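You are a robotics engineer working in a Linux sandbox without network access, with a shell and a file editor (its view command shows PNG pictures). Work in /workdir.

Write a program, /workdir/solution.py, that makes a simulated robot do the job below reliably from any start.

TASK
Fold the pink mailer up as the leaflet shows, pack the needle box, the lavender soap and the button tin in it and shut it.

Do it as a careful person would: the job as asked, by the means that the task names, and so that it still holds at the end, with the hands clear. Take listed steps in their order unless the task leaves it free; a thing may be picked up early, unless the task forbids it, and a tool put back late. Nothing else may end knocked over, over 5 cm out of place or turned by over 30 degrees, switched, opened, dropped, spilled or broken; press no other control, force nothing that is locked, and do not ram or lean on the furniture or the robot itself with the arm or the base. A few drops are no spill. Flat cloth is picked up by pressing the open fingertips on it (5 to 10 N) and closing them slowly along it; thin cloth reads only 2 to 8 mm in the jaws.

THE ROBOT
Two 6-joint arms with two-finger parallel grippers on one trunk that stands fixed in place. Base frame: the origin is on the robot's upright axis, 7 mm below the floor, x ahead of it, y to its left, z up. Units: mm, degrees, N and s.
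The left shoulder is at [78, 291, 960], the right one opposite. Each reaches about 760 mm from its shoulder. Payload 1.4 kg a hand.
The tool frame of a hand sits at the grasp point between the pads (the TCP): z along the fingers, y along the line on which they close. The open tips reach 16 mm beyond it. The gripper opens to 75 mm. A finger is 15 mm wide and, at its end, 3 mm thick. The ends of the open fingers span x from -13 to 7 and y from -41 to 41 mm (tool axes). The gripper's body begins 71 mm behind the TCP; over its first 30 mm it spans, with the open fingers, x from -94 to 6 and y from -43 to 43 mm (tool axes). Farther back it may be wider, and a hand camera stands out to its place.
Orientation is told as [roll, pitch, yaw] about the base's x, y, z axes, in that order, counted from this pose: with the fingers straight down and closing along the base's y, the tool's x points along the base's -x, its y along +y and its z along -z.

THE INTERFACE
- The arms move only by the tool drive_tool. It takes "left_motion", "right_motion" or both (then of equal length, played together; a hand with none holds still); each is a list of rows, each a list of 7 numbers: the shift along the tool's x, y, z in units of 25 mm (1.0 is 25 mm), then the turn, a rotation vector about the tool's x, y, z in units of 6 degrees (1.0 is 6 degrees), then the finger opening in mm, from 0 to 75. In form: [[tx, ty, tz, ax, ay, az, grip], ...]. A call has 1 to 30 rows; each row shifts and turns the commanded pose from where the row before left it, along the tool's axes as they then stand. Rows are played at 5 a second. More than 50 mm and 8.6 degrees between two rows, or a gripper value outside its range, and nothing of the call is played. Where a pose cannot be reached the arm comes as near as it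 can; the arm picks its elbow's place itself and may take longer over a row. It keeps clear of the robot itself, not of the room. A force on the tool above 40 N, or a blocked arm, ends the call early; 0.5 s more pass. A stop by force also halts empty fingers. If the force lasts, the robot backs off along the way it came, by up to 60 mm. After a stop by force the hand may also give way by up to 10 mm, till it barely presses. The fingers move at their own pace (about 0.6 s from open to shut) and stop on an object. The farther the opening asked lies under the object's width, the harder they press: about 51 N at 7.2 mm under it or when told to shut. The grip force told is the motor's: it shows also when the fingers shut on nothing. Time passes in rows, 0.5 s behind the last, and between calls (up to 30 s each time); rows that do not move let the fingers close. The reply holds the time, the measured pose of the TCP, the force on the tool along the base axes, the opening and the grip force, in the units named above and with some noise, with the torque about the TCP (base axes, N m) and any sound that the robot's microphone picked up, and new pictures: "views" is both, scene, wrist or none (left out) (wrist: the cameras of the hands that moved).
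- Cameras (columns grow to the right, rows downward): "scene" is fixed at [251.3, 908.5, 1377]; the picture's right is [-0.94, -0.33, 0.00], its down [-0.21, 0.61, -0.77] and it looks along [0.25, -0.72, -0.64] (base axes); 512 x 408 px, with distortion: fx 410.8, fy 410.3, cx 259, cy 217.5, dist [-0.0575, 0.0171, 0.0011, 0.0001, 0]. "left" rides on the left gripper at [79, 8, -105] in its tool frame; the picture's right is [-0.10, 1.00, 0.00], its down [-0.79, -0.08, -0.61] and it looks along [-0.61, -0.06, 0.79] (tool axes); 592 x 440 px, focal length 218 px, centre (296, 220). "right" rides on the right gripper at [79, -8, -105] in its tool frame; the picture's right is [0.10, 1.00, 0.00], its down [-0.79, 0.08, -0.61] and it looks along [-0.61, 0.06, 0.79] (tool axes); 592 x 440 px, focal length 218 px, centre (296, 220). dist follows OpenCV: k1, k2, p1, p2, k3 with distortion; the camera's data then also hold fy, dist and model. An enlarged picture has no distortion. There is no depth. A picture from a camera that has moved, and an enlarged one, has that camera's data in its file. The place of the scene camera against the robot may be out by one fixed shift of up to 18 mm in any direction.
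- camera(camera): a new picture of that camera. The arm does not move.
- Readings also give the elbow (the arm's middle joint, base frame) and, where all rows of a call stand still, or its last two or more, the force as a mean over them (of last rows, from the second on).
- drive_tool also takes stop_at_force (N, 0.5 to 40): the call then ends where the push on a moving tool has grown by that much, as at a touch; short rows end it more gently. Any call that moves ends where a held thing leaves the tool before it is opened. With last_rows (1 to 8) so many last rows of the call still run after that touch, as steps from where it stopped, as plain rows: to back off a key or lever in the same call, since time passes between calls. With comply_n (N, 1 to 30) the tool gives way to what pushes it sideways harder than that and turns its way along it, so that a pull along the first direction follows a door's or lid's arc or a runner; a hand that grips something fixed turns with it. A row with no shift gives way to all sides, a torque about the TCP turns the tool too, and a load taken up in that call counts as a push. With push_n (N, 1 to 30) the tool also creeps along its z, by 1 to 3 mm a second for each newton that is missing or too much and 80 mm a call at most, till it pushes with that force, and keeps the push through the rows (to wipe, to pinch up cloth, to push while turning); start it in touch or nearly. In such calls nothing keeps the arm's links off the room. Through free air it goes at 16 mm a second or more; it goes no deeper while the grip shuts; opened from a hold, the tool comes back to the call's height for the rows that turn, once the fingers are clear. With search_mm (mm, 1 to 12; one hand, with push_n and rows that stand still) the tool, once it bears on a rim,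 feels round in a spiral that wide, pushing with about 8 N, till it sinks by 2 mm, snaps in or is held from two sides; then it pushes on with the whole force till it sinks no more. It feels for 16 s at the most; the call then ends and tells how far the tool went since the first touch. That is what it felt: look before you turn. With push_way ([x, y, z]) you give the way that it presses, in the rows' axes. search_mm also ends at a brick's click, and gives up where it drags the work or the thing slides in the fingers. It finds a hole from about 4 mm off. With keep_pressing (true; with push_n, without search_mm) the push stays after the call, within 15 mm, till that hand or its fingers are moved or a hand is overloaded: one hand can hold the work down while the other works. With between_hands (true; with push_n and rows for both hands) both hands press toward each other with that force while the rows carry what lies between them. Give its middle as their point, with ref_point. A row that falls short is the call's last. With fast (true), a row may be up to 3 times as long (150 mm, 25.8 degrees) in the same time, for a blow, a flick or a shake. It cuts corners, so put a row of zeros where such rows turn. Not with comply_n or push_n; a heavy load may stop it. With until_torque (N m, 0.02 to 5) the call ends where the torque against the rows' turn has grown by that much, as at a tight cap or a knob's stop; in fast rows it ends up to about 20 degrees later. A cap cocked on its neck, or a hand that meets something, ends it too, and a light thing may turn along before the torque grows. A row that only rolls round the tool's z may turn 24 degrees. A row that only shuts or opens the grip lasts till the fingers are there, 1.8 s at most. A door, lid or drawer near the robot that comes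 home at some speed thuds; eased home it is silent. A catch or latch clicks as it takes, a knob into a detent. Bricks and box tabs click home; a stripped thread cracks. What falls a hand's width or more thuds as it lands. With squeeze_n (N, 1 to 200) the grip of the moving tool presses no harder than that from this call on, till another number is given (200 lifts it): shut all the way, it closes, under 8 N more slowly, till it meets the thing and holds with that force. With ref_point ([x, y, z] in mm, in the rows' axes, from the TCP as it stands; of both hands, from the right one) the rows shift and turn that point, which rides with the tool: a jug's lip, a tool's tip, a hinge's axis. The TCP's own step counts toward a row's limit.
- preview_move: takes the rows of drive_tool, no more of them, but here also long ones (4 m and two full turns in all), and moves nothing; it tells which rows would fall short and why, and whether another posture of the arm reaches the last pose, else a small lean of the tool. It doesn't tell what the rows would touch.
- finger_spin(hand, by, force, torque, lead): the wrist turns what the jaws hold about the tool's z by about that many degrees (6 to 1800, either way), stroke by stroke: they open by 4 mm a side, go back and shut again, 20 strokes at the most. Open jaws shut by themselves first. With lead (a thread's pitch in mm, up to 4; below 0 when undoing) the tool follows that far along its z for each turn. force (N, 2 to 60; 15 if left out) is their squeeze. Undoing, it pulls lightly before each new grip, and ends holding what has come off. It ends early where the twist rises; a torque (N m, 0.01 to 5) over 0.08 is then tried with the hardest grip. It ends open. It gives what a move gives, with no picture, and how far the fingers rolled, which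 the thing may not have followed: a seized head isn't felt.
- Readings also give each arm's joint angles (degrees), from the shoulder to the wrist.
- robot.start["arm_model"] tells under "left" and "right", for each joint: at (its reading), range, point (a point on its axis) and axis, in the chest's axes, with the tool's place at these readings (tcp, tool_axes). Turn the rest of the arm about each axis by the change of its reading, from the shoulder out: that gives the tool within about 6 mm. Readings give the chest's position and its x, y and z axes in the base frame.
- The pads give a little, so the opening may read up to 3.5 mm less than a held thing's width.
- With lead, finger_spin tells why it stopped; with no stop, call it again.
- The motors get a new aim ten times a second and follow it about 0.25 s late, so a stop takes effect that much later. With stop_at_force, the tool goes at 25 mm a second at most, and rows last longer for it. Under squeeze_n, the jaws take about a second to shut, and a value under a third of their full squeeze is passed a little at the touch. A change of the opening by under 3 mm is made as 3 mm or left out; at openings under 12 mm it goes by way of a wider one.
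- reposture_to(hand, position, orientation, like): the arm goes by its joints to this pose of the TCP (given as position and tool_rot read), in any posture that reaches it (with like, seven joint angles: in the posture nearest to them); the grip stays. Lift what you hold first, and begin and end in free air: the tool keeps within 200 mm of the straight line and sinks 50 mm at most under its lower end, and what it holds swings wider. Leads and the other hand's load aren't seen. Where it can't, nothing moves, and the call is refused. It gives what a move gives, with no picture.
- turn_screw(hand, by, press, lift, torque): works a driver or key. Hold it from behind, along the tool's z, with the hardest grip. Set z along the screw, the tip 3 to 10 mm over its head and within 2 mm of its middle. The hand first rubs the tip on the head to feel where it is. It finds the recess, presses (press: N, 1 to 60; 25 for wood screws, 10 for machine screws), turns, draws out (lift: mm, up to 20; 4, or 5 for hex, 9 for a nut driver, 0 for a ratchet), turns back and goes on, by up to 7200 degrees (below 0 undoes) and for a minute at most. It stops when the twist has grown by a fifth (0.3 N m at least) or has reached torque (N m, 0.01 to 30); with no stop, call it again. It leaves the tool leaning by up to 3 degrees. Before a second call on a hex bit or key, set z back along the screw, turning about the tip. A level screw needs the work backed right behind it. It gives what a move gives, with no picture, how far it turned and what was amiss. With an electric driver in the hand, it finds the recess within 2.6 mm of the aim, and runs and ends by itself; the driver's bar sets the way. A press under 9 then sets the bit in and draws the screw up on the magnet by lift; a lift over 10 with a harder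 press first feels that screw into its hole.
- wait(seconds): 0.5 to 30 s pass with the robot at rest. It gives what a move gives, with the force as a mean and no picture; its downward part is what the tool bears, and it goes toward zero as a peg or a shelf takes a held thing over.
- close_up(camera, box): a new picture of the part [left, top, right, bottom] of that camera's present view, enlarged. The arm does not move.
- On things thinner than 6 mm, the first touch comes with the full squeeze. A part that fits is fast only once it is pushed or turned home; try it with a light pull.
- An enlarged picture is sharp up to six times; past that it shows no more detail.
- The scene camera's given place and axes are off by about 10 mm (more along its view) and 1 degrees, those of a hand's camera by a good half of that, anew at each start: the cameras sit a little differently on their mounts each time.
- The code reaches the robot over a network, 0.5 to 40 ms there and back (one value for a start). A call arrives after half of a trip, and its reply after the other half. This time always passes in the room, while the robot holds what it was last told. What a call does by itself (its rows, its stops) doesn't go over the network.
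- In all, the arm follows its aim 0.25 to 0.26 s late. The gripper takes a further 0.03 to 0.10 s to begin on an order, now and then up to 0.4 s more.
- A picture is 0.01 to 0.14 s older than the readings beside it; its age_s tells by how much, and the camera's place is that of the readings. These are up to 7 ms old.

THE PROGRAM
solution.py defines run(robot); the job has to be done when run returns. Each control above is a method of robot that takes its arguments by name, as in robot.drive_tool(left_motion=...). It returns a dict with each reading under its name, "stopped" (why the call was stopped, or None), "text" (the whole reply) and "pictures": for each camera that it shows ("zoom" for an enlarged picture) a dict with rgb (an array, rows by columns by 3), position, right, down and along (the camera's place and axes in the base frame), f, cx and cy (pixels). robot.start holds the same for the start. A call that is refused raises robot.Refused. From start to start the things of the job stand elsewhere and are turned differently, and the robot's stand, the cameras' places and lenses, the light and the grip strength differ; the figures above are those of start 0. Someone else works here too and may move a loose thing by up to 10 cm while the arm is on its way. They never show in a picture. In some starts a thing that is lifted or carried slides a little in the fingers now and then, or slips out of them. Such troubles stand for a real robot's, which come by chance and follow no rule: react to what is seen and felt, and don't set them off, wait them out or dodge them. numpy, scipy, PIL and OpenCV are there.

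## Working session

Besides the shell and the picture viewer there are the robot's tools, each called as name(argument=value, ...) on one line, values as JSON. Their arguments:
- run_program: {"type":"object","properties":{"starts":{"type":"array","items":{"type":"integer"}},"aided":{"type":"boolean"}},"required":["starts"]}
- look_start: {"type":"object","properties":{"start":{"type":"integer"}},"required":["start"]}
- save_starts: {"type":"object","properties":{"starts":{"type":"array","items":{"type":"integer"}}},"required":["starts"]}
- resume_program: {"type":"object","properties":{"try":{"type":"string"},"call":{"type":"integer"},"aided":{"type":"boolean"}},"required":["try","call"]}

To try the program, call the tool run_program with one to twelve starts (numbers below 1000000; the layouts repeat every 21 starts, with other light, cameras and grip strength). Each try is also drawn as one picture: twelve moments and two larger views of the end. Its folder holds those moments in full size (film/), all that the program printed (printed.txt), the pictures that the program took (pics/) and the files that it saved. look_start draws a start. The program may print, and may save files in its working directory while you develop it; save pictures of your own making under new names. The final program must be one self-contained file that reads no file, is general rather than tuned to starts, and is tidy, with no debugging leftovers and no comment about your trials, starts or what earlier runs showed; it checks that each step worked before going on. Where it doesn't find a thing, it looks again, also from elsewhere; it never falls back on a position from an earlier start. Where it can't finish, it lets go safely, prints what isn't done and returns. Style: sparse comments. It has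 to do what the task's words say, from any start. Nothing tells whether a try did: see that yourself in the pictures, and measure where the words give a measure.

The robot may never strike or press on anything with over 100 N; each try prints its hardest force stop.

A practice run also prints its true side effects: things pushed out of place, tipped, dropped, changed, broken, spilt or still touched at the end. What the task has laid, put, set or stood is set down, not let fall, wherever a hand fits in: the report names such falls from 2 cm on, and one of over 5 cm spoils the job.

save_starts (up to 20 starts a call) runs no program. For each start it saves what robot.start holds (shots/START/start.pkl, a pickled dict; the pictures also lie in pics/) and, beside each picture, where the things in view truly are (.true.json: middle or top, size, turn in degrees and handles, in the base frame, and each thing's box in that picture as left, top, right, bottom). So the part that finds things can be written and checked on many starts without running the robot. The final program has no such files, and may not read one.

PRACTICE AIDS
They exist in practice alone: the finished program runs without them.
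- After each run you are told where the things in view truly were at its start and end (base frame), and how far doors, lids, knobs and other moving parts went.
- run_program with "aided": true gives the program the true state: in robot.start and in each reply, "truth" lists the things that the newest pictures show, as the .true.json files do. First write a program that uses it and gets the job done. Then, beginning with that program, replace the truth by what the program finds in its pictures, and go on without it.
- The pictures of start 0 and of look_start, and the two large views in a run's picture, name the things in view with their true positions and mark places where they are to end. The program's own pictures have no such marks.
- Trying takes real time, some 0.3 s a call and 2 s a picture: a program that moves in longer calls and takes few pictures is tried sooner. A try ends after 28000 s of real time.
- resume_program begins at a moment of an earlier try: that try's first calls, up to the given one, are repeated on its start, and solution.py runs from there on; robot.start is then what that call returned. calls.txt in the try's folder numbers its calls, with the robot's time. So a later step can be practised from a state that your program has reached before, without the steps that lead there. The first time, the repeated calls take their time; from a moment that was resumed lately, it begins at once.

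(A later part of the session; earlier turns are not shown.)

View /workdir/runs/116_start0/film.png

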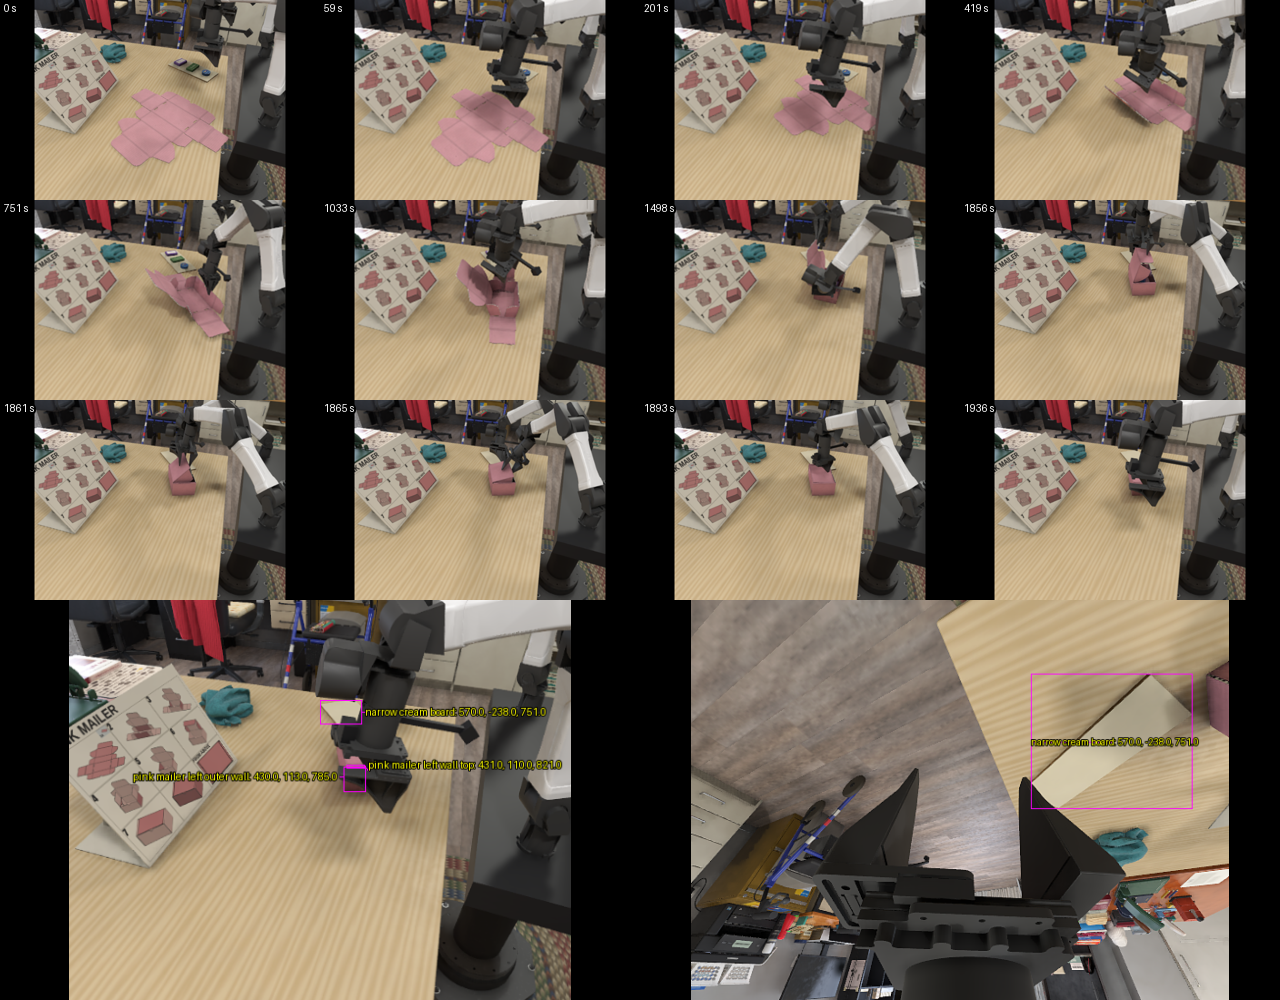

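```bash
cd /workdir && cat src/42_table.py src/50_survey.py; ls runs/116_start0 | tr '\n' ' ' | cut -c1-600
```

```text
# ---------------------------------------------------------------- the table and the things on it

CELL, BOARD = 4, 8.0
COMPASS = np.array([heading(angle)[:2] for angle in range(0, 360, 15)]).T


def cells(points):
    return tuple(np.moveaxis(np.clip((points[..., :2] + [0, 750]) / CELL + 0.5, 0, [249, 399]).astype(int), -1, 0))


class Table:
    """The table top: where it ends, where the low board lies on it and where anything tall stands."""

    def __init__(self, views, blank, things):
        self.height, self.things = blank.table, things
        grid, shades = table_grid(self.height, CELL), []
        for view in views:
            pixels = view.project(grid)
            tones, clear = view.sample(pixels), view.clear(pixels)
            if (clear & is_wood(tones)).sum() > 2000:
                tones -= np.median(tones[clear & is_wood(tones)], 0)
                shades.append(np.where(clear[..., None] & (tones[..., 2:] > -0.7), tones[..., :2], 9))
        shades = np.sort(shades, 0)
        median = np.take_along_axis(shades, (shades < 9).sum(0, keepdims=True) // 2, 0)[0]
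        pink, warm = np.moveaxis(cv2.medianBlur(median, 5), 2, 0)
        wood, covered = (abs(pink) < 0.06) & (abs(warm - 0.05) < 0.12), blank.distance(grid) < 12
        middle = (grid[..., 0] < 480) & (abs(grid[..., 1] - 150) < 400) & ~covered
        self.offset, self.inward = front_edge(grid[middle], wood[middle])
        top = self.inland(grid) > 12
        near = np.zeros_like(top)
        for thing in things:
            thing.middle = brightest_spot(thing, views, grid[top & (grid[..., 0] < 800)] + (BOARD + 9) * Z)
            near |= np.linalg.norm(grid - thing.middle, axis=2) < 125
        taken = ndimage.binary_opening(top & ~wood & ~covered, iterations=4)
        self.low, self.tall = (CELL * ndimage.distance_transform_edt(~chart) - 2 for chart in (
            taken, ndimage.binary_opening(taken & ~near & (grid[..., 0] > 600), iterations=4)))

    def inland(self, points):
        return points @ self.inward - self.offset

    def room(self, points):
        """How far points are from everything on the table but the mailer."""
        index = cells(points)
        gaps = np.hypot(self.low[index], np.maximum(points[..., 2] - self.height - BOARD, 0))
        for thing in self.things:
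            if not thing.packed:
                gaps = np.minimum(gaps, thing.distance(points))
        return np.minimum(gaps, self.tall[index])

    def lack(self, mailer, poses):
        """By how many mm the mailer would lack room, or a stand for its floor, in each of some poses."""
        def placed(points):
            return points @ np.swapaxes(spin(Z, poses[..., 2]), -1, -2) + poses[..., None, :] * [1, 1, 0]

        turns, shifts = (each[EDGE_PANEL[::5]] for each in mailer.moved(0, 0, 0).placements())
        outline = shifts + np.einsum('nij,nj->ni', turns, EDGE_POINT[::5])
        feet = np.array([(u, v, 0) for u in (-80, 80) for v in (-50, 50)])
        room = np.min([self.room(placed(part)).min(-1) for part in np.array_split(outline, 1 + poses.size // 2000)], 0)
        return np.maximum(15 - room, 20 - self.inland(placed(feet)).min(-1))


def front_edge(spots, wood):
    """The line that best parts the wood from what lies before it: its offset and the way across it."""
    lines = []
    for way in map(heading, range(-35, 36)):
        counts, marks = np.histogram(spots @ way, 200, (-200, 600), weights=2.0 * wood - 1)
        lines += zip(np.cumsum(counts), marks[1:], itertools.repeat(way))
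    return min(lines, key=lambda line: line[0])[1:]


def brightest_spot(thing, views, spots):
    """Of some spots, the one round which a thing's colour is seen the most."""
    votes = np.zeros((250, 400))
    for view in views:
        pixels = view.project(spots)
        seen = view.within(pixels)
        columns, rows = pixels[seen].round().astype(int).T
        votes[cells(spots[seen])] += thing.colour(*view.tones[rows, columns].T)
    return spots[ndimage.gaussian_filter(votes, 5)[cells(spots)].argmax()]


def outlines_of(thing, view, within):
    """How far each patch of a thing's colour near its last place reaches in each direction of a picture."""
    pink, warm, bright = np.moveaxis(view.tones, 2, 0)
    coloured, glare = thing.colour(pink, warm, bright), (pink - warm > -0.1) & (pink < 0.2) & (bright > 4.4)
    outlines, core = [], coloured | thing.round & (bright - warm > 5.5)
    for mask in coloured, ndimage.binary_propagation(core, mask=ndimage.binary_closing(coloured | glare)):
        mask = cv2.morphologyEx(mask.astype(np.uint8), cv2.MORPH_CLOSE, np.ones((5, 5)))
        for contour in cv2.findContours(mask, cv2.RETR_EXTERNAL, cv2.CHAIN_APPROX_SIMPLE)[0]:
            pixels = cv2.convexHull(contour)[:, 0]
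            ground = view.ground(pixels, thing.middle[2])
            share = cv2.contourArea(ground[:, :2].astype(np.float32)) / thing.size[:2].prod()
            if 0.45 < share < 2.4 and np.linalg.norm(ground.mean(0) - thing.middle) < within and view.within(pixels).all():
                outlines.append((pixels @ COMPASS).max(0) + 1.6)
    return outlines


def locate(thing, views, within, lean=np.eye(3)):
    """Fit a thing's place to the pictures that show it whole and near its last place; returns whether any did."""
    def fit(*outlines):
        def errors(values):
            corners = values[:3] + thing.corners @ (lean @ turn(Z * values[3])).T
            return np.concatenate([(view.project(corners) @ COMPASS).max(0) - reach for view, reach in outlines])

        view, reach = outlines[0]
        fits = [np.r_[view.ground(COMPASS @ reach / 12, thing.middle[2]), yaw] for yaw in range(0, 180, 15)]
        values = prior = min(fits, key=lambda each: abs(errors(each)).sum())
        for _ in range(4):
            values = improve(errors, values, prior, vec(30, 30, 4, 0 if thing.round else 30), 1.0)[0]
        return np.sqrt(np.mean(errors(values) ** 2)) / (1.2 + 1.5 * view.f[0] / np.linalg.norm(values[:3] - view.eye)), values

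    best = []
    for view in views:
        misfits = [(fit((view, outline))[0], tuple(outline)) for outline in outlines_of(thing, view, within)]
        best += [(view, vec(*outline)) for misfit, outline in sorted(misfits)[:1] if misfit < 1]
    if best:
        values = fit(*best)[1]
        thing.middle, thing.yaw = values[:3], values[3]
    return bool(best)


# ---------------------------------------------------------------- getting to know the place

USUAL_TABLE = 742.0
EYE, GAZE = vec(81, 0, -121), vec(-0.4, 0, 0.92)
PARKED = {'left': vec(25, 5, 95, 70, 0, 0), 'right': vec(-25, 5, 95, 70, 0, 0)}


def by_joints(arm, q):
    """Waypoints from the arm's aim to a posture, straight in its joints."""
    start = solve(arm.side, *arm.aim)[0]
    count = int(abs((q - start) * [2, 2, 2, 1.2, 1.2, 1]).max() / 5.5) + 2
    return [dict(zip(('at', 'axes'), chain(arm.side, each)[:2]), step=40) for each in np.linspace(start, q, count)[1:]]


def lookouts(arm, target, count):
    """Postures, as unlike as can be, from which the hand's camera looks down on a target."""
    swing = np.clip(bearing(target - SHOULDER[arm.side]), -45, 45)
    q = np.random.default_rng(0).uniform([swing - 45, -10, 40, 0, -40, -95], [swing + 45, 60, 125, 82, 40, 95], (30000, 6))
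    tip, axes, joints = chain(arm.side, q)
    eye, gaze = tip + axes @ EYE, axes @ GAZE
    safe = ((gaze[:, 2] < -0.6) & (abs(tip[:, 2] - target[2] - 215) < 85) & (eye[:, 2] - target[2] > 200)
            & (abs(np.stack([tip, eye])[..., 0] - 385) < 155).all(0) & (joints[4][0][:, 0] < 540)
            & (tip[:, 1] * np.sign(SHOULDER[arm.side][1]) > -120))
    miss = np.linalg.norm(eye + gaze * (target[2] - eye[:, 2:]) / gaze[:, 2:] - target, axis=1)[safe]
    found = q[safe][np.argsort(np.maximum(miss, 90), kind='stable')[:120]]
    chosen = [found[0]]
    while len(chosen) < count:
        gaps = np.linalg.norm((found[:, None] - chosen) * [1.5, 1.5, 1, 1, 1, 0.5], axis=2)
        chosen.append(found[gaps.min(1).argmax()])
    return sorted(chosen, key=lambda each: each[5])


def tour(rig, arm, postures):
    """Take a picture from each of some postures, learning on the way how the joints lag."""
    views, ways, errors = [], [], []
    for q in postures:
        rig.move(arm, *by_joints(arm, q), dict(rows=2))
        ways.append(arm.way)
        errors.append(arm.joints_for(*arm.aim)[0] - arm.q)
        views.append(rig.view(arm))
    arm.lag += (np.array(ways) * errors).sum(0) / (len(ways) + 3)
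    arm.sag += np.sum(errors, 0) / (len(ways) + 5)
    rig.move(arm, *by_joints(arm, PARKED[arm.side]))
    return views


def discover(rig):
    """Find the flat blank, from more places if need be."""
    views = [rig.view(), *map(rig.view, rig.arms)]
    rig.move_together({arm: by_joints(arm, PARKED[arm.side]) for arm in rig.arms})
    for arm in None, *rig.arms:
        views += tour(rig, arm, lookouts(arm, vec(420, arm.tip[1] / 2, USUAL_TABLE), 3)) if arm else [rig.view()]
        blank, seen = find_blank(views, USUAL_TABLE)
        if seen > 0.55:
            return blank
    raise Trouble('the mailer is not to be seen')


def survey(rig, guess, things, count):
    """Calibrate both arms and all cameras on the flat blank; returns it and a chart of the table round it."""
    views = [rig.view()]
    for arm in rig.arms:
        views += tour(rig, arm, lookouts(arm, guess.at(0, 60, 0), count))
    blank = find_blank(views[1:], guess.centre[2])[0]
    postures = [arm.joints_for(*arm.aim)[0] for arm in rig.arms]
    error, seen = calibrate(rig, views, blank)
    print('   calibrate %.2f %.2f' % (error, seen))  # DEBUG
    for arm, q in zip(rig.arms, postures):
        arm.aim = chain(arm.side, q + arm.offsets)[:2]
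    if error > 1.3 or seen < 0.6:
        raise Trouble('the pictures of the mailer do not agree')
    Table(views, blank, things)
    for x, y in np.median([thing.middle[:2] for thing in things], 0), (500, -100), (400, -400), (450, 450):
        arm = rig.left if y > 200 else rig.right
        views += tour(rig, arm, lookouts(arm, vec(x, y, blank.table), 3))
        table = Table(views, blank, things)
        if all([locate(thing, views[2 * count + 1:], 60) for thing in things]):
            table.views = views  # DEBUG
            return blank, table
    raise Trouble('not all three things are to be seen')

108.state 126.state 145.state 164.state 175.state 184.state 203.state 213.state 223.state 245.state 264.state 274.state 284.state 307.state 317.state 33.state 337.state 358.state 371.state 390.state 437.state 44.state 450.state 470.state 482.state 519.state 552.state 590.state 624.state 643.state 653.state 673.state 688.state 697.state 717.state 727.state 745.state 761.state 794.state 807.state 817.state 93.state above0539.pkl above0539.views above0573.pkl above0573.views above0610.pkl above0610.views after0546.pkl after0546.views after0581.pkl after0581.views after0618.pkl after0618.views cal
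```

```bash
cd /workdir && ls && wc -l src/* && cat build.sh lg.sh mk.sh
```

```text
__pycache__
bak
build.sh
exp
lg.sh
maps
mk.sh
mont.py
pics
runs
shots
solution.py
src
start0
topv.py
v
   145 src/10_base.py
   172 src/20_arm.py
   221 src/30_model.py
   331 src/40_vision.py
   122 src/42_table.py
   226 src/45_plan.py
    81 src/50_survey.py
   225 src/55_strokes.py
   273 src/60_work.py
   455 src/70_job.py
  2251 total
#!/bin/bash
cd /workdir; cat src/*.py exp/dbg.py > /tmp/l.py
if [ -z "$1" ]; then cat src/*.py | grep -v '# DEBUG$' > solution.py; else cat /tmp/l.py "$@" > solution.py; fi
python3 exp/chk.py
#!/bin/bash
# compact log: lg.sh RUN [start] [from-pattern]
for d in runs/$1_start${2:-*}; do echo "--- $d"; grep -v "^   seen\|== state\|^[0-9]* [.g]\|heard: click" $d/log.txt | sed 's/[0-9]* [.g][a-z0-9.]* [lr] -\?[0-9]*,.*//' | tr '\n' '|' | sed 's/|>>/\n>>/g; s/  */ /g; s/\. / /g; s/\.\]/]/g; s/\[ /[/g; s/best pose/B/g; s/shift/S/g; s/ left/ l/g; s/ right/ r/g; s/; the commanded pose is now the measured one//g; s/, 7[345][0-9]\]/]/g; s/| /|/g' | sed -n "/${3:-.}/,\$p"; echo; done
#!/bin/bash
# mk.sh STATE 'python statements' : builds a resume experiment with notes on
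cd /workdir; cat > exp/cur.py <<EOT
@logged
def run(robot):
    H=resume(robot,'$1');Hands.quiet=${3:-0}
    $2
EOT
./build.sh exp/cur.py
```

```bash
cd /workdir && cat src/70_job*
```

```text
# ---------------------------------------------------------------- the job

FLOOR_SPOTS = [(0, 0), (45, 0), (-45, 0), (0, -35), (70, -35), (-70, -35)]
SQUARE = vec(400, 20, -85)  # a pose in which most steps are in easy reach


def crosswise(mailer):
    """A pose in which the lid is in easy reach, too."""
    return vec(390, 80, -30) if cos(mailer.yaw) > -0.2 else vec(390, 80, -150)


def angles(start, end, step=18):
    return np.linspace(start, end, int(abs(end - start) / step) + 2)


def lid_edges():
    return [(('wing', s), (s * 100, 229.4), (s * 0.34, 0.94)) for s in (-1, 1)]


def far_pins(mailer, side):
    return pins(mailer, [(-side * u, -5) for u in (50, 65, 25)], 18)


def side_folds(side, values):
    return dict(zip(side_panels(side), values))


class Job(Hands):
    def pry(self, arm, path):
        self.rig.move(arm, path[1], dict(push=-3 * Z, rows=2))
        inward = unit(path[2]['push'] * [1, 1, 0])
        touching = vec(*(path[1]['at'] + 8 * inward)[:2], arm.tip[2])
        self.rig.move(arm, dict(at=touching, step=3), dict(push=path[2]['push'] + inward - 3 * Z, rows=3))
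        self.rig.move(arm, *path[2:-1], dict(rows=5))
        self.note(arm, '.top')  # DEBUG
        self.rig.move(arm, path[-1])

    def shove(self, arm, path, release):
        """Fold a crease as far as a stroke goes, dwell there and ease back by some of its points."""
        self.guide(arm, path[1:] + [dict(path[-1], rows=14)])
        self.rig.move(arm, *[dict(point, push=0 * Z, step=20) for point in path[::-1][:release + 1]])

    def bring_near(self):
        """Push the flat blank to where both hands reach it."""
        for _ in range(3):
            if self.attempt(self.arrange, lid_prying, crosswise(self.mailer), EASY - 6):
                break
        for arm in self.rig.arms:
            self.park(arm)

    def start_lid(self):
        self.pry(*self.prepare(lid_prying, crosswise(self.mailer)))
        self.look({'lid': 16})

    def start_front(self):
        def recipe(mailer):
            shapes = [mailer] + [mailer.tipped(angle).folded({'back': 8}) for angle in angles(0, 55)]
            return ([shoving(shapes, edge, 1, step=20, reach=34) for edge in lid_edges()],
                    pins(mailer, [(u, -108) for u in (30, -30, 70, -70)]))

        self.shove(*self.prepare(recipe, crosswise(self.mailer), 16), 9)
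        self.look({'front': 18})

    def fold_front(self):
        def recipe(mailer):
            shapes = [mailer.folded({'front': angle}) for angle in angles(mailer['front'], 161)]
            return ([shoving(shapes[:-3], ('front', (u, -129.3), (0, -1)), 4) + poking(shapes[-4:], 'front', (u, -114), 4)[2:]
                     for u in (-28, 28)], pins(mailer, [(u, 26) for u in (0, 30, -30)], 27))

        self.shove(*self.prepare(recipe, crosswise(self.mailer), 24), 4)
        self.look({'front': 84})

    def stand_lid(self):
        """Take the lid by its tuck flap and bend it up, so that it stays high enough to be taken by a wing."""
        def recipe(mailer):
            back, lid = mailer['back'], mailer['lid']
            folds = [*np.linspace((lid, max(48 - back - lid, 0)), (117 - back, -15), 6), (117 - back, -15), (64 - back, 0)]
            shapes = [mailer.folded({'lid': lid, 'tuck': tuck}) for lid, tuck in folds]
            return ([leading(shapes, ('tuck', (s * 55, 284), (s * 0.3, 1)), steady=100, ease=45, first=mailer) for s in (-1, 1)],
                    pins(mailer, FLOOR_SPOTS, 24))

        arm, path = self.prepare(recipe, crosswise(self.mailer), 20)
        self.guide(arm, path[1:], squeeze_n=30)
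        self.look({'lid': 50 - self.mailer['back'] / 2, 'tuck': 0})

    def fold_back(self):
        """Take the lid by a wing and press the back wall right down with it, which also bends the lid aside."""
        def recipe(mailer):
            backs = [*np.linspace(mailer['back'], 151, 7), 151, 125, 95]
            slants = np.interp(range(10), [0, 1, 6, 9], [mailer['back'] + mailer['lid'], 76, 66, 58])
            shapes = [mailer.folded(dict(back=back, lid=slant - back, front=62)) for back, slant in zip(backs, slants)]
            strokes = [leading(shapes, (('wing', s), (s * 108, 203), (s * 0.6, 0.8))) for s in (-1, 1)]
            for points in strokes:
                for point, shape, force in zip(points[2:], shapes, (0, 3, 4, 5, 6, 7, 8, 8, 0, 0)):
                    point['push'] = force * shape.on('back', 0, 0)[1][:, 2]
                points[9]['rows'] = 14
            return strokes, pins(shapes[0], [(u, -28) for u in (0, 45, -45)], 27)

        arm, path = self.prepare(recipe, vec(400, 60, -112))
        self.guide(arm, path[1:10], squeeze_n=40)
        self.rig.move(arm, *path[10:])
        self.look({'back': 72, 'lid': -35})

    def fold_ear(self, wall, side):
        """Fold an ear in, or half of the way where one hand does not reach all of it."""
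        def stroke(mailer, end, toll):
            first, *onward = angles(max(mailer[ear] + 5, 26), end, 25)
            folds = [(first, mailer[wall]), *[(angle, 86) for angle in (*onward, end)], (0.82 * end, 88), (0.63 * end, 93)]
            shapes = [mailer.folded(dict(zip((ear, wall), fold))) for fold in folds]
            points = leading(shapes, (ear, (side * 130, v * 100), (side * 0.6, v)), 32, 36, steady=6, ease=50, first=mailer)
            points[-5].update(rows=12, toll=toll)
            return points

        def recipe(mailer):
            spots = [(-side * u, w) for u, w in ((40, 0), (65, 0), (15, 0), (70, 30), (70, -30), (130, 0), (-150, 0))]
            return [stroke(mailer, 146, 0), stroke(mailer, 98, 14)][:1 + (mailer[ear] < 25)], pins(mailer, spots, 20)

        ear, v = (wall + ' ear', side), 1 if wall == 'back' else -1
        arm, path = self.prepare(recipe, SQUARE, 30)
        self.guide(arm, path[1:], squeeze_n=8)
        self.look({ear: 0.86 * path[-1]['shape'][ear], wall: 79 - 5 * v})

    def start_side(self, side):
        def recipe(mailer):
            shapes = [mailer.folded({('top', side): angle}) for angle in (0, 2, 18, 36, 54, 72)]
            return ([prying(shapes, (('inner', side), (side * 251, 0), (side, 0)), 9)],
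                    pins(mailer, [(side * u, -15) for u in (0, 50, -50)], 26))

        self.pry(*self.prepare(recipe, SQUARE, 22))
        self.look({('inner', side): 27})

    def raise_side(self, side):
        """Take a side by its inner wall and bend first that crease and then the outer wall's."""
        def recipe(mailer):
            outer, top, inner = (mailer[crease] for crease in side_panels(side)[:3])
            folds = [*np.linspace((outer, top, max(inner, 56 - outer - top)), (1, 10, 98), 4),
                     *np.linspace((29, 8, 73), (84, 3, 24), 3), (52, 5, 58)]
            points = leading([mailer.folded(side_folds(side, values)) for values in folds],
                             (('inner', side), (side * 226, -18), (side, -0.4)), steady=100, ease=45, first=mailer)
            for point, (inward, down, rows) in zip(points[4:], ((0, 3, 1), (0, 6, 10), (0, 1, 1), (2, 0, 1), (6, 0, 12), (0, 0, 3))):
                point.update(push=mailer.way(-side * inward, 0, -down), rows=rows)
            outside = ridge_pins(mailer, [-side]) if mailer.rolled(-side) else pins(mailer, [(-side * 130, 0)], 24)
            return [points], pins(mailer, [(-side * u, -5) for u in (65, 40)], 24) + outside

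        arm, path = self.prepare(recipe, SQUARE, 24)
        self.guide(arm, path[1:], squeeze_n=40)
        self.look(side_folds(side, (46, 4, 54)))

    def open_side(self, side):
        """Unroll a side that has not caught, so that it clears the ears again."""
        arm, path = self.prepare(lambda mailer: ([unrolling(mailer, side)], far_pins(mailer, side)), SQUARE)
        self.guide(arm, path[1:])
        self.look(side_folds(side, (34, 22, 50)))

    def roll_side(self, side):
        def recipe(mailer):
            points = [straddling(mailer.folded(side_folds(side, values)), side, *more) for values, *more in (
                ((62, 10, 66), 18, 12, 43, 28, 1), ((76, 10, 72), 21, 2, 44, 32, 2), ((88, 10, 80), 21, 0, 45, 36, 3),
                ((89, 12, 96), 21, 0, 45, 38, 1), ((90, 12, 116), 24, 0, 46, 38, 4), ((90, 13, 121), 36, 0, 56, 38, 4),
                ((90, 15, 123), 50, 0, 68, 38, 3))]
            first = dict(points[0], at=points[0]['at'] + mailer.way(75 * side, 0, -8), shape=mailer, push=0 * Z, touch=[])
            holds = far_pins(mailer, side) if second else [dict(clasp(mailer, 'front', -side), then=clasp(mailer, 'back', -side))]
            return [[first, *points, palming(mailer.folded(side_folds(side, (90, 60, 120))), side, 26)]], holds

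        second = self.mailer.rolled(-side)
        arm, path = self.prepare(recipe, vec(410, 40, -88), 26)
        sprung, self.mailer = self.mailer.folded(side_folds(side, (52, 36, 74))), path[4]['shape']
        try:
            self.go_down(arm, *path[1:5])
            if not second:
                self.ease('front')
                self.change_clasp('back', -side)
            for point in path[5:-1]:
                self.go_down(arm, point)
            self.press_home(arm, path[-1], None if second else -side)
        finally:
            self.mailer = sprung
            self.rig.move(arm, dict(push=arm.push / 2, rows=2), dict(grip=min(arm.width + 16, 75), rows=4), dict(push=0 * Z, rows=3),
                          dict(at=vec(*arm.aim[0][:2], self.table.height + 100), spot=0 * Z, step=15))
        self.look(path[-1]['shape'].latched())

    def go_down(self, arm, *path, squeeze=7):
        self.rig.move(arm, *path, squeeze_n=squeeze)
        self.note(arm, '.down')  # DEBUG
        aside, _, above = (arm.tip - arm.aim[0]) @ self.mailer.axes
        if abs(aside) > 22 or above > 16:
            raise Trouble('an inner wall does not go down')

    def change_clasp(self, wall, side):
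        self.mailer = self.mailer.folded({'front': 87, 'back': 83 if wall == 'front' else self.mailer['back']})
        self.change_hold(clasp(self.mailer, wall, side))

    def ease(self, wall):
        """Turn the clasped wall back from its stop: there it would stand under the side's top."""
        v, (tip, _), (_, axes) = 1 if wall == 'back' else -1, self.holder.aim, self.holder.pose
        crease, back = self.mailer.at(0, v * HALF_DEPTH, 0), turn(self.mailer.way(-v * 5, 0))
        self.rig.move(self.holder, dict(push=-4 * Z, rows=2), dict(at=crease + back @ (tip - crease), axes=back @ axes, rows=3))
        self.note(self.holder, '.ease')  # DEBUG

    def bear_down(self, arm, palm, force):
        """Press with the palm till the motors feel about some force."""
        for _ in range(6):
            more = np.clip(force - np.linalg.norm(arm.felt), -12, 12)
            if abs(more) > 1.5:
                self.rig.move(arm, dict(palm, push=arm.push - 0.7 * more * Z, spot=PALM_EDGE, grip=arm.grip, rows=2))

    def press_tabs(self, arm, palm, width):
        """Close the fingers just so far that a side's tabs stand over their slots, for a clamped side cannot sink; press it."""
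        self.rig.move(arm, dict(at=palm['at'] + 14 * Z, push=0 * Z, rows=4))
        asked = width + 0.2
        for _ in range(6):
            self.rig.move(arm, dict(grip=palm['grip'], rows=3), dict(grip=asked, rows=4))
            self.note(arm, f'.a{asked:.1f}')  # DEBUG
            if abs(arm.width - width) < 0.31:
                break
            asked += np.clip(0.5 * (width - arm.width), -1, 1)
        self.bear_down(arm, palm, 32)
        self.note(arm, '.hard')  # DEBUG
        self.rig.move(arm, dict(grip=palm['grip'], rows=6))
        self.note(arm, '.open')  # DEBUG

    def press_home(self, arm, palm, open_side):
        """Press a side till it clicks; an open side's ears set the walls upright meanwhile."""
        home = self.rig.clicks + 2
        if open_side:
            self.ease('back')
        self.go_down(arm, dict(palm, push=-11 * Z, grip=arm.grip), dict(grip=palm['grip'], rows=7), squeeze=30)
        self.bear_down(arm, palm, 22)
        for wall, width in zip((None, None, None, 'front', None, 'back', None), (9.7, 9.4, 10, 9.7, 9.2, 9.7, 9.2)):
            if open_side and wall:
                self.bear_down(arm, palm, 16)
                self.change_clasp(wall, open_side)
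                self.ease(wall)
            with contextlib.suppress(Trouble):
                self.press_tabs(arm, palm, width)
            if self.rig.clicks >= home:
                return

    def find(self, thing):
        """Look for a thing where it was last, then in the mailer and farther afield."""
        around = [thing.middle + 140 * heading(angle) for angle in (125, -125, 0)]
        for place, slant in (thing.middle, 0.5), (self.mailer.centre, 0.3), *zip(around, (0.5, 0.9, 0.5)):
            if locate(thing, self.watch(place, slant)[:2], 150 + 1.5 * np.linalg.norm(place - thing.middle)):
                return
        raise Trouble(f'the {thing.name} is not to be seen')

    def pick_up(self, arm, thing, over, grasp, *onward):
        """Look at a thing from close above and take it; returns the path from there on."""
        thing.middle, yaw = grasp['at'] + 5 * Z, thing.yaw
        self.snap(arm, 'over')  # DEBUG
        if not locate(thing, [self.rig.view(arm)], 30) or not thing.round and abs(sin(thing.yaw - yaw)) > 0.15:
            raise Trouble(f'the {thing.name} is not where it was')
        print('  off', (thing.middle - grasp['at'] - 5 * Z).round(), round(thing.yaw - yaw), end=' ')  # DEBUG
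        points = [dict(over, options=over['axes'][None], wish=lambda _: 0), dict(grasp, at=thing.middle - 5 * Z), *onward]
        path = self.planner.stroke(arm, points)[1]
        if not path:
            raise Trouble(f'the hand does not reach the {thing.name}')
        self.rig.move(arm, dict(path[1], at=path[1]['at'] + 25 * Z), path[1])
        self.rig.settle(arm)
        self.rig.move(arm, dict(grip=0, rows=7), dict(over, grip=0), squeeze_n=20)
        self.snap(arm, 'held', thing)  # DEBUG
        return path[1:]

    def carry(self, arm, thing, point):
        """Take a thing to a point; if there is no way, it is set down where it has got to."""
        for _ in range(4):
            thing.middle = vec(*arm.tip[:2], self.table.height + 12)
            if abs(arm.width + 1.5 - thing.size[1]) > 5:
                raise Trouble(f'the {thing.name} is not in the fingers')
            if np.linalg.norm(arm.aim[0] - point['at']) < 1:
                return
            arm.load = thing.size[0] / 2 + 8
            with contextlib.suppress(Trouble):
                self.approach(arm, dict(point, grip=0))
            arm.load = 0
        self.rig.move(arm, dict(at=thing.middle - 8 * Z, step=5), stop_at_force=10)
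        raise Trouble(f'there is no way for the {thing.name}')

    def set_down(self, arm, thing, above, down, turned):
        """Set a thing into its slot, as the hand's own camera sees both."""
        self.snap(arm, 'above', thing)  # DEBUG
        view, across = self.rig.view(arm), above['axes'][:, 1]
        thing.middle = due = arm.tip + 5 * turned[:, 2]
        locate(thing, [view], 30, turned)
        slip = np.cross(across, np.cross(thing.middle - due, across))
        drift = fitted([view], self.mailer, [1.5] * len(CREASES)).at(*thing.slot, 0) - self.mailer.at(*thing.slot, 0)
        print('slip', (slip @ self.mailer.axes).round(), 'drift', (drift @ self.mailer.axes).round(), end=' ')  # DEBUG
        down = dict(down, at=down['at'] + (np.clip(drift, -7, 7) - slip) * [1, 1, 0])
        self.rig.move(arm, dict(down, at=0.75 * down['at'] + 0.25 * above['at'], grip=0))
        self.rig.settle(arm)
        self.rig.move(arm, dict(down, grip=0, step=6), dict(rows=2), dict(down, rows=4))
        self.rig.move(arm, dict(at=above['at'], step=14))
        self.snap(arm, 'after', thing)  # DEBUG
        thing.middle = self.mailer.at(*thing.slot, 10)
        if not outlines_of(thing, self.rig.view(arm), 30):
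            raise Trouble(f'the {thing.name} is not seen in the mailer')

    def pack(self, thing):
        def recipe(mailer):
            foot, tilt = mailer.at(*thing.slot, CARD / 2), mailer.way(0, -thing.slot[0] / 3)
            return [carrying(mailer, thing, yaw, foot, mailer.yaw + flip + 90 * (not thing.round), tilt)
                    for yaw in (range(0, 180, 30) if thing.round else [thing.yaw]) for flip in (0, 180)], ()

        self.find(thing)
        if not self.mailer.contains(thing.middle):
            arm, path = self.prepare(recipe, vec(400, -20, -90), 17)
            grasp, above, down = self.pick_up(arm, thing, *path)
            self.carry(arm, thing, above)
            self.set_down(arm, thing, above, down, above['axes'] @ grasp['axes'].T)
        thing.packed = True
        self.look()

    def fold_tuck(self):
        def recipe(mailer):
            shapes = [mailer.folded({'tuck': angle}) for angle in (*angles(mailer['tuck'], 115, 25), 115, 85)]
            return ([leading(shapes, ('tuck', (s * 64, 286), (s, 0.5)), ease=40) for s in (-1, 1)],
                    ridge_pins(mailer) + wall_grips(mailer, (-1, 1)))

        arm, path = self.prepare(recipe, vec(430, 40, -105))
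        self.guide(arm, path[1:], squeeze_n=50)
        self.look({'tuck': 58})

    def start_wing(self, side):
        def recipe(mailer):
            shapes = [mailer.folded({wing: angle}) for angle in (*angles(mailer[wing], 98, 25), 98, 70)]
            return [leading(shapes, (wing, (side * 134, 197), (side, 0.4)), 36, steady=100, ease=45)], wall_grips(mailer, [-side])

        wing = 'wing', side
        arm, path = self.prepare(recipe, vec(420, 20 + side * 40, -89 - side * 17))
        self.guide(arm, path[1:], squeeze_n=30)
        self.look({wing: 50})

    def fold_wing(self, side):
        arm, path = self.prepare(lambda mailer: ([forking(mailer, side)], wall_grips(mailer, [-side])),
                                 vec(420, 20 + side * 40, -89 - side * 17))
        self.guide(arm, path[1:], squeeze_n=15)
        self.look({('wing', side): 92})

    def raise_lid(self):
        def recipe(mailer):
            shapes = [mailer.folded({'lid': angle}) for angle in angles(mailer['lid'], 22, 14)]
            return [shoving(shapes, ('lid', (s * 87, 222), (s, 0)), 2.5, reach=34) for s in (-1, 1)], ridge_pins(mailer)

        self.arrange(lambda mailer: lid_tucking(mailer.folded({'lid': 6})), SQUARE, 40)
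        self.shove(*self.prepare(recipe, SQUARE, 45), 2)
        self.look({'lid': 6})

    def tuck_in(self):
        arm, path = self.prepare(lid_tucking, SQUARE, HARD)
        self.guide(arm, path[1:-2], squeeze_n=30)
        self.let_go()
        self.guide(arm, path[-2:])
        self.rig.move(arm, dict(push=0 * Z, rows=3), dict(at=arm.aim[0] - 70 * arm.aim[1][:, 2]))
        self.look({'lid': 88, 'tuck': 92})
        if self.mailer['lid'] >= 72:
            self.press_lid()

    def press_lid(self):
        def recipe(mailer):
            shapes = [mailer.folded({'lid': angle, 'tuck': 180 - angle}) for angle in angles(min(mailer['lid'], 85), 90)]
            return [[dict(point, wish=upright, steady=100) for point in poking(shapes, 'lid', (0, 220), 6)]], ()

        arm, path = self.prepare(recipe, SQUARE)
        self.guide(arm, path[1:] + [dict(push=-10 * Z, rows=8)])
        self.rig.move(arm, dict(push=0 * Z, rows=3), path[0])
        self.look({'lid': 91, 'tuck': 89})

    def to_do(self):
        """The steps that the mailer's present state calls for, the most urgent first."""
        mailer = self.mailer
        if not (mailer.rolled(1) or mailer.rolled(-1)):
            if mailer['back'] < 25 and mailer['back'] + mailer['lid'] < 9:
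                yield self.start_lid,
            if mailer['front'] < 11:
                yield self.start_front,
            if mailer['front'] < (74 if mailer['back'] < 25 else 62):
                yield self.fold_front,
            if mailer['back'] < 54:
                yield self.stand_lid if mailer['back'] + mailer['lid'] < 38 else self.fold_back,
        for side, wall in itertools.product((1, -1), ('front', 'back')):
            if mailer[wall + ' ear', side] < 60:
                yield self.fold_ear, wall, side
        for side in 1, -1:
            if sum(mailer[crease] for crease in side_panels(side)[:3]) < 15:
                yield self.start_side, side
            if not mailer.rolled(side):
                if mailer['top', side] + mailer['inner', side] > 95:
                    yield self.open_side, side
                yield self.raise_side if min(mailer['outer', side] + 8, mailer['top', side] + mailer['inner', side]) < 40 else self.roll_side, side
        for thing in self.table.things:
            if not thing.packed:
                yield self.pack, thing
        if mailer['tuck'] < 42:
            yield self.fold_tuck,
        for side in 1, -1:
            if mailer['wing', side] < 80:
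                yield self.start_wing if mailer['wing', side] < 35 else self.fold_wing, side
        if mailer['lid'] < 88:
            yield self.raise_lid if mailer['lid'] < -8 else self.tuck_in if mailer['lid'] < 72 else self.press_lid,

    def undone(self):
        return (['folding the mailer up'] * (not (self.mailer.rolled(1) and self.mailer.rolled(-1)))
                + [f'packing the {thing.name}' for thing in self.table.things if not thing.packed] + ['shutting the mailer'])

    def work(self):
        attempts = collections.Counter()
        while task := next(self.to_do(), None):
            self.failures = attempts[task]
            self.planner.caution *= bool(self.failures)
            attempts[task] += 1
            if self.failures > 3:
                raise Trouble(f'{task[0].__name__} keeps failing')
            print('>>', task[0].__name__, *[getattr(x, 'name', x) for x in task[1:]], end=' ')  # DEBUG
            self.attempt(*task)


def lid_prying(mailer):
    shapes = [mailer.folded({'lid': angle}) for angle in (0, 1, 16, 32, 48)]
    return [prying(shapes, ('tuck', (u, 307.5), (0, 1)), 8.5) for u in (-40, 40)], pins(mailer, FLOOR_SPOTS, 26)


def lid_tucking(mailer):
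    lid, tuck = mailer['lid'], mailer['tuck']
    points = [tucking(mailer, max(lid, least), angle, force=force) for least, angle, force in (
        (11, 76, 2), (14, 92, 3), (18, 108, 3), (24, 120, 3), (36, 123, 3), (46, 125, 3), (55, 125, 3), (63, 122, 3))]
    return [[tucking(mailer, lid, tuck, 22), tucking(mailer, lid, tuck), *points,
             *[lowering(mailer, *values) for values in ((64, 14, 68), (78, 8, 75), (90, 8, 75))]]], ridge_pins(mailer)


def set_up(rig, count, blank=None):
    """Survey the place round the flat blank with some pictures from each hand; returns the job."""
    for _ in range(3):
        try:
            return Job(rig, *survey(rig, blank or discover(rig), things_to_pack(), count))
        except Trouble as trouble:
            blank, last = None, trouble
            print('TROUBLE', trouble)  # DEBUG
    raise last


def run(robot):
    rig, job = Rig(robot), None
    try:
        job = set_up(rig, 4)
        job.note_survey()  # DEBUG
        job.bring_near()
        job = set_up(rig, 9, job.mailer)
        job.note_survey()  # DEBUG
        job.work()
        print('The mailer is folded, packed and shut.')
    except (Trouble, robot.Refused) as trouble:
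        print(f'Stopped: {trouble}. Not done:', ', '.join(job.undone()) if job else 'the whole job')
    if job:
        job.finish()
```

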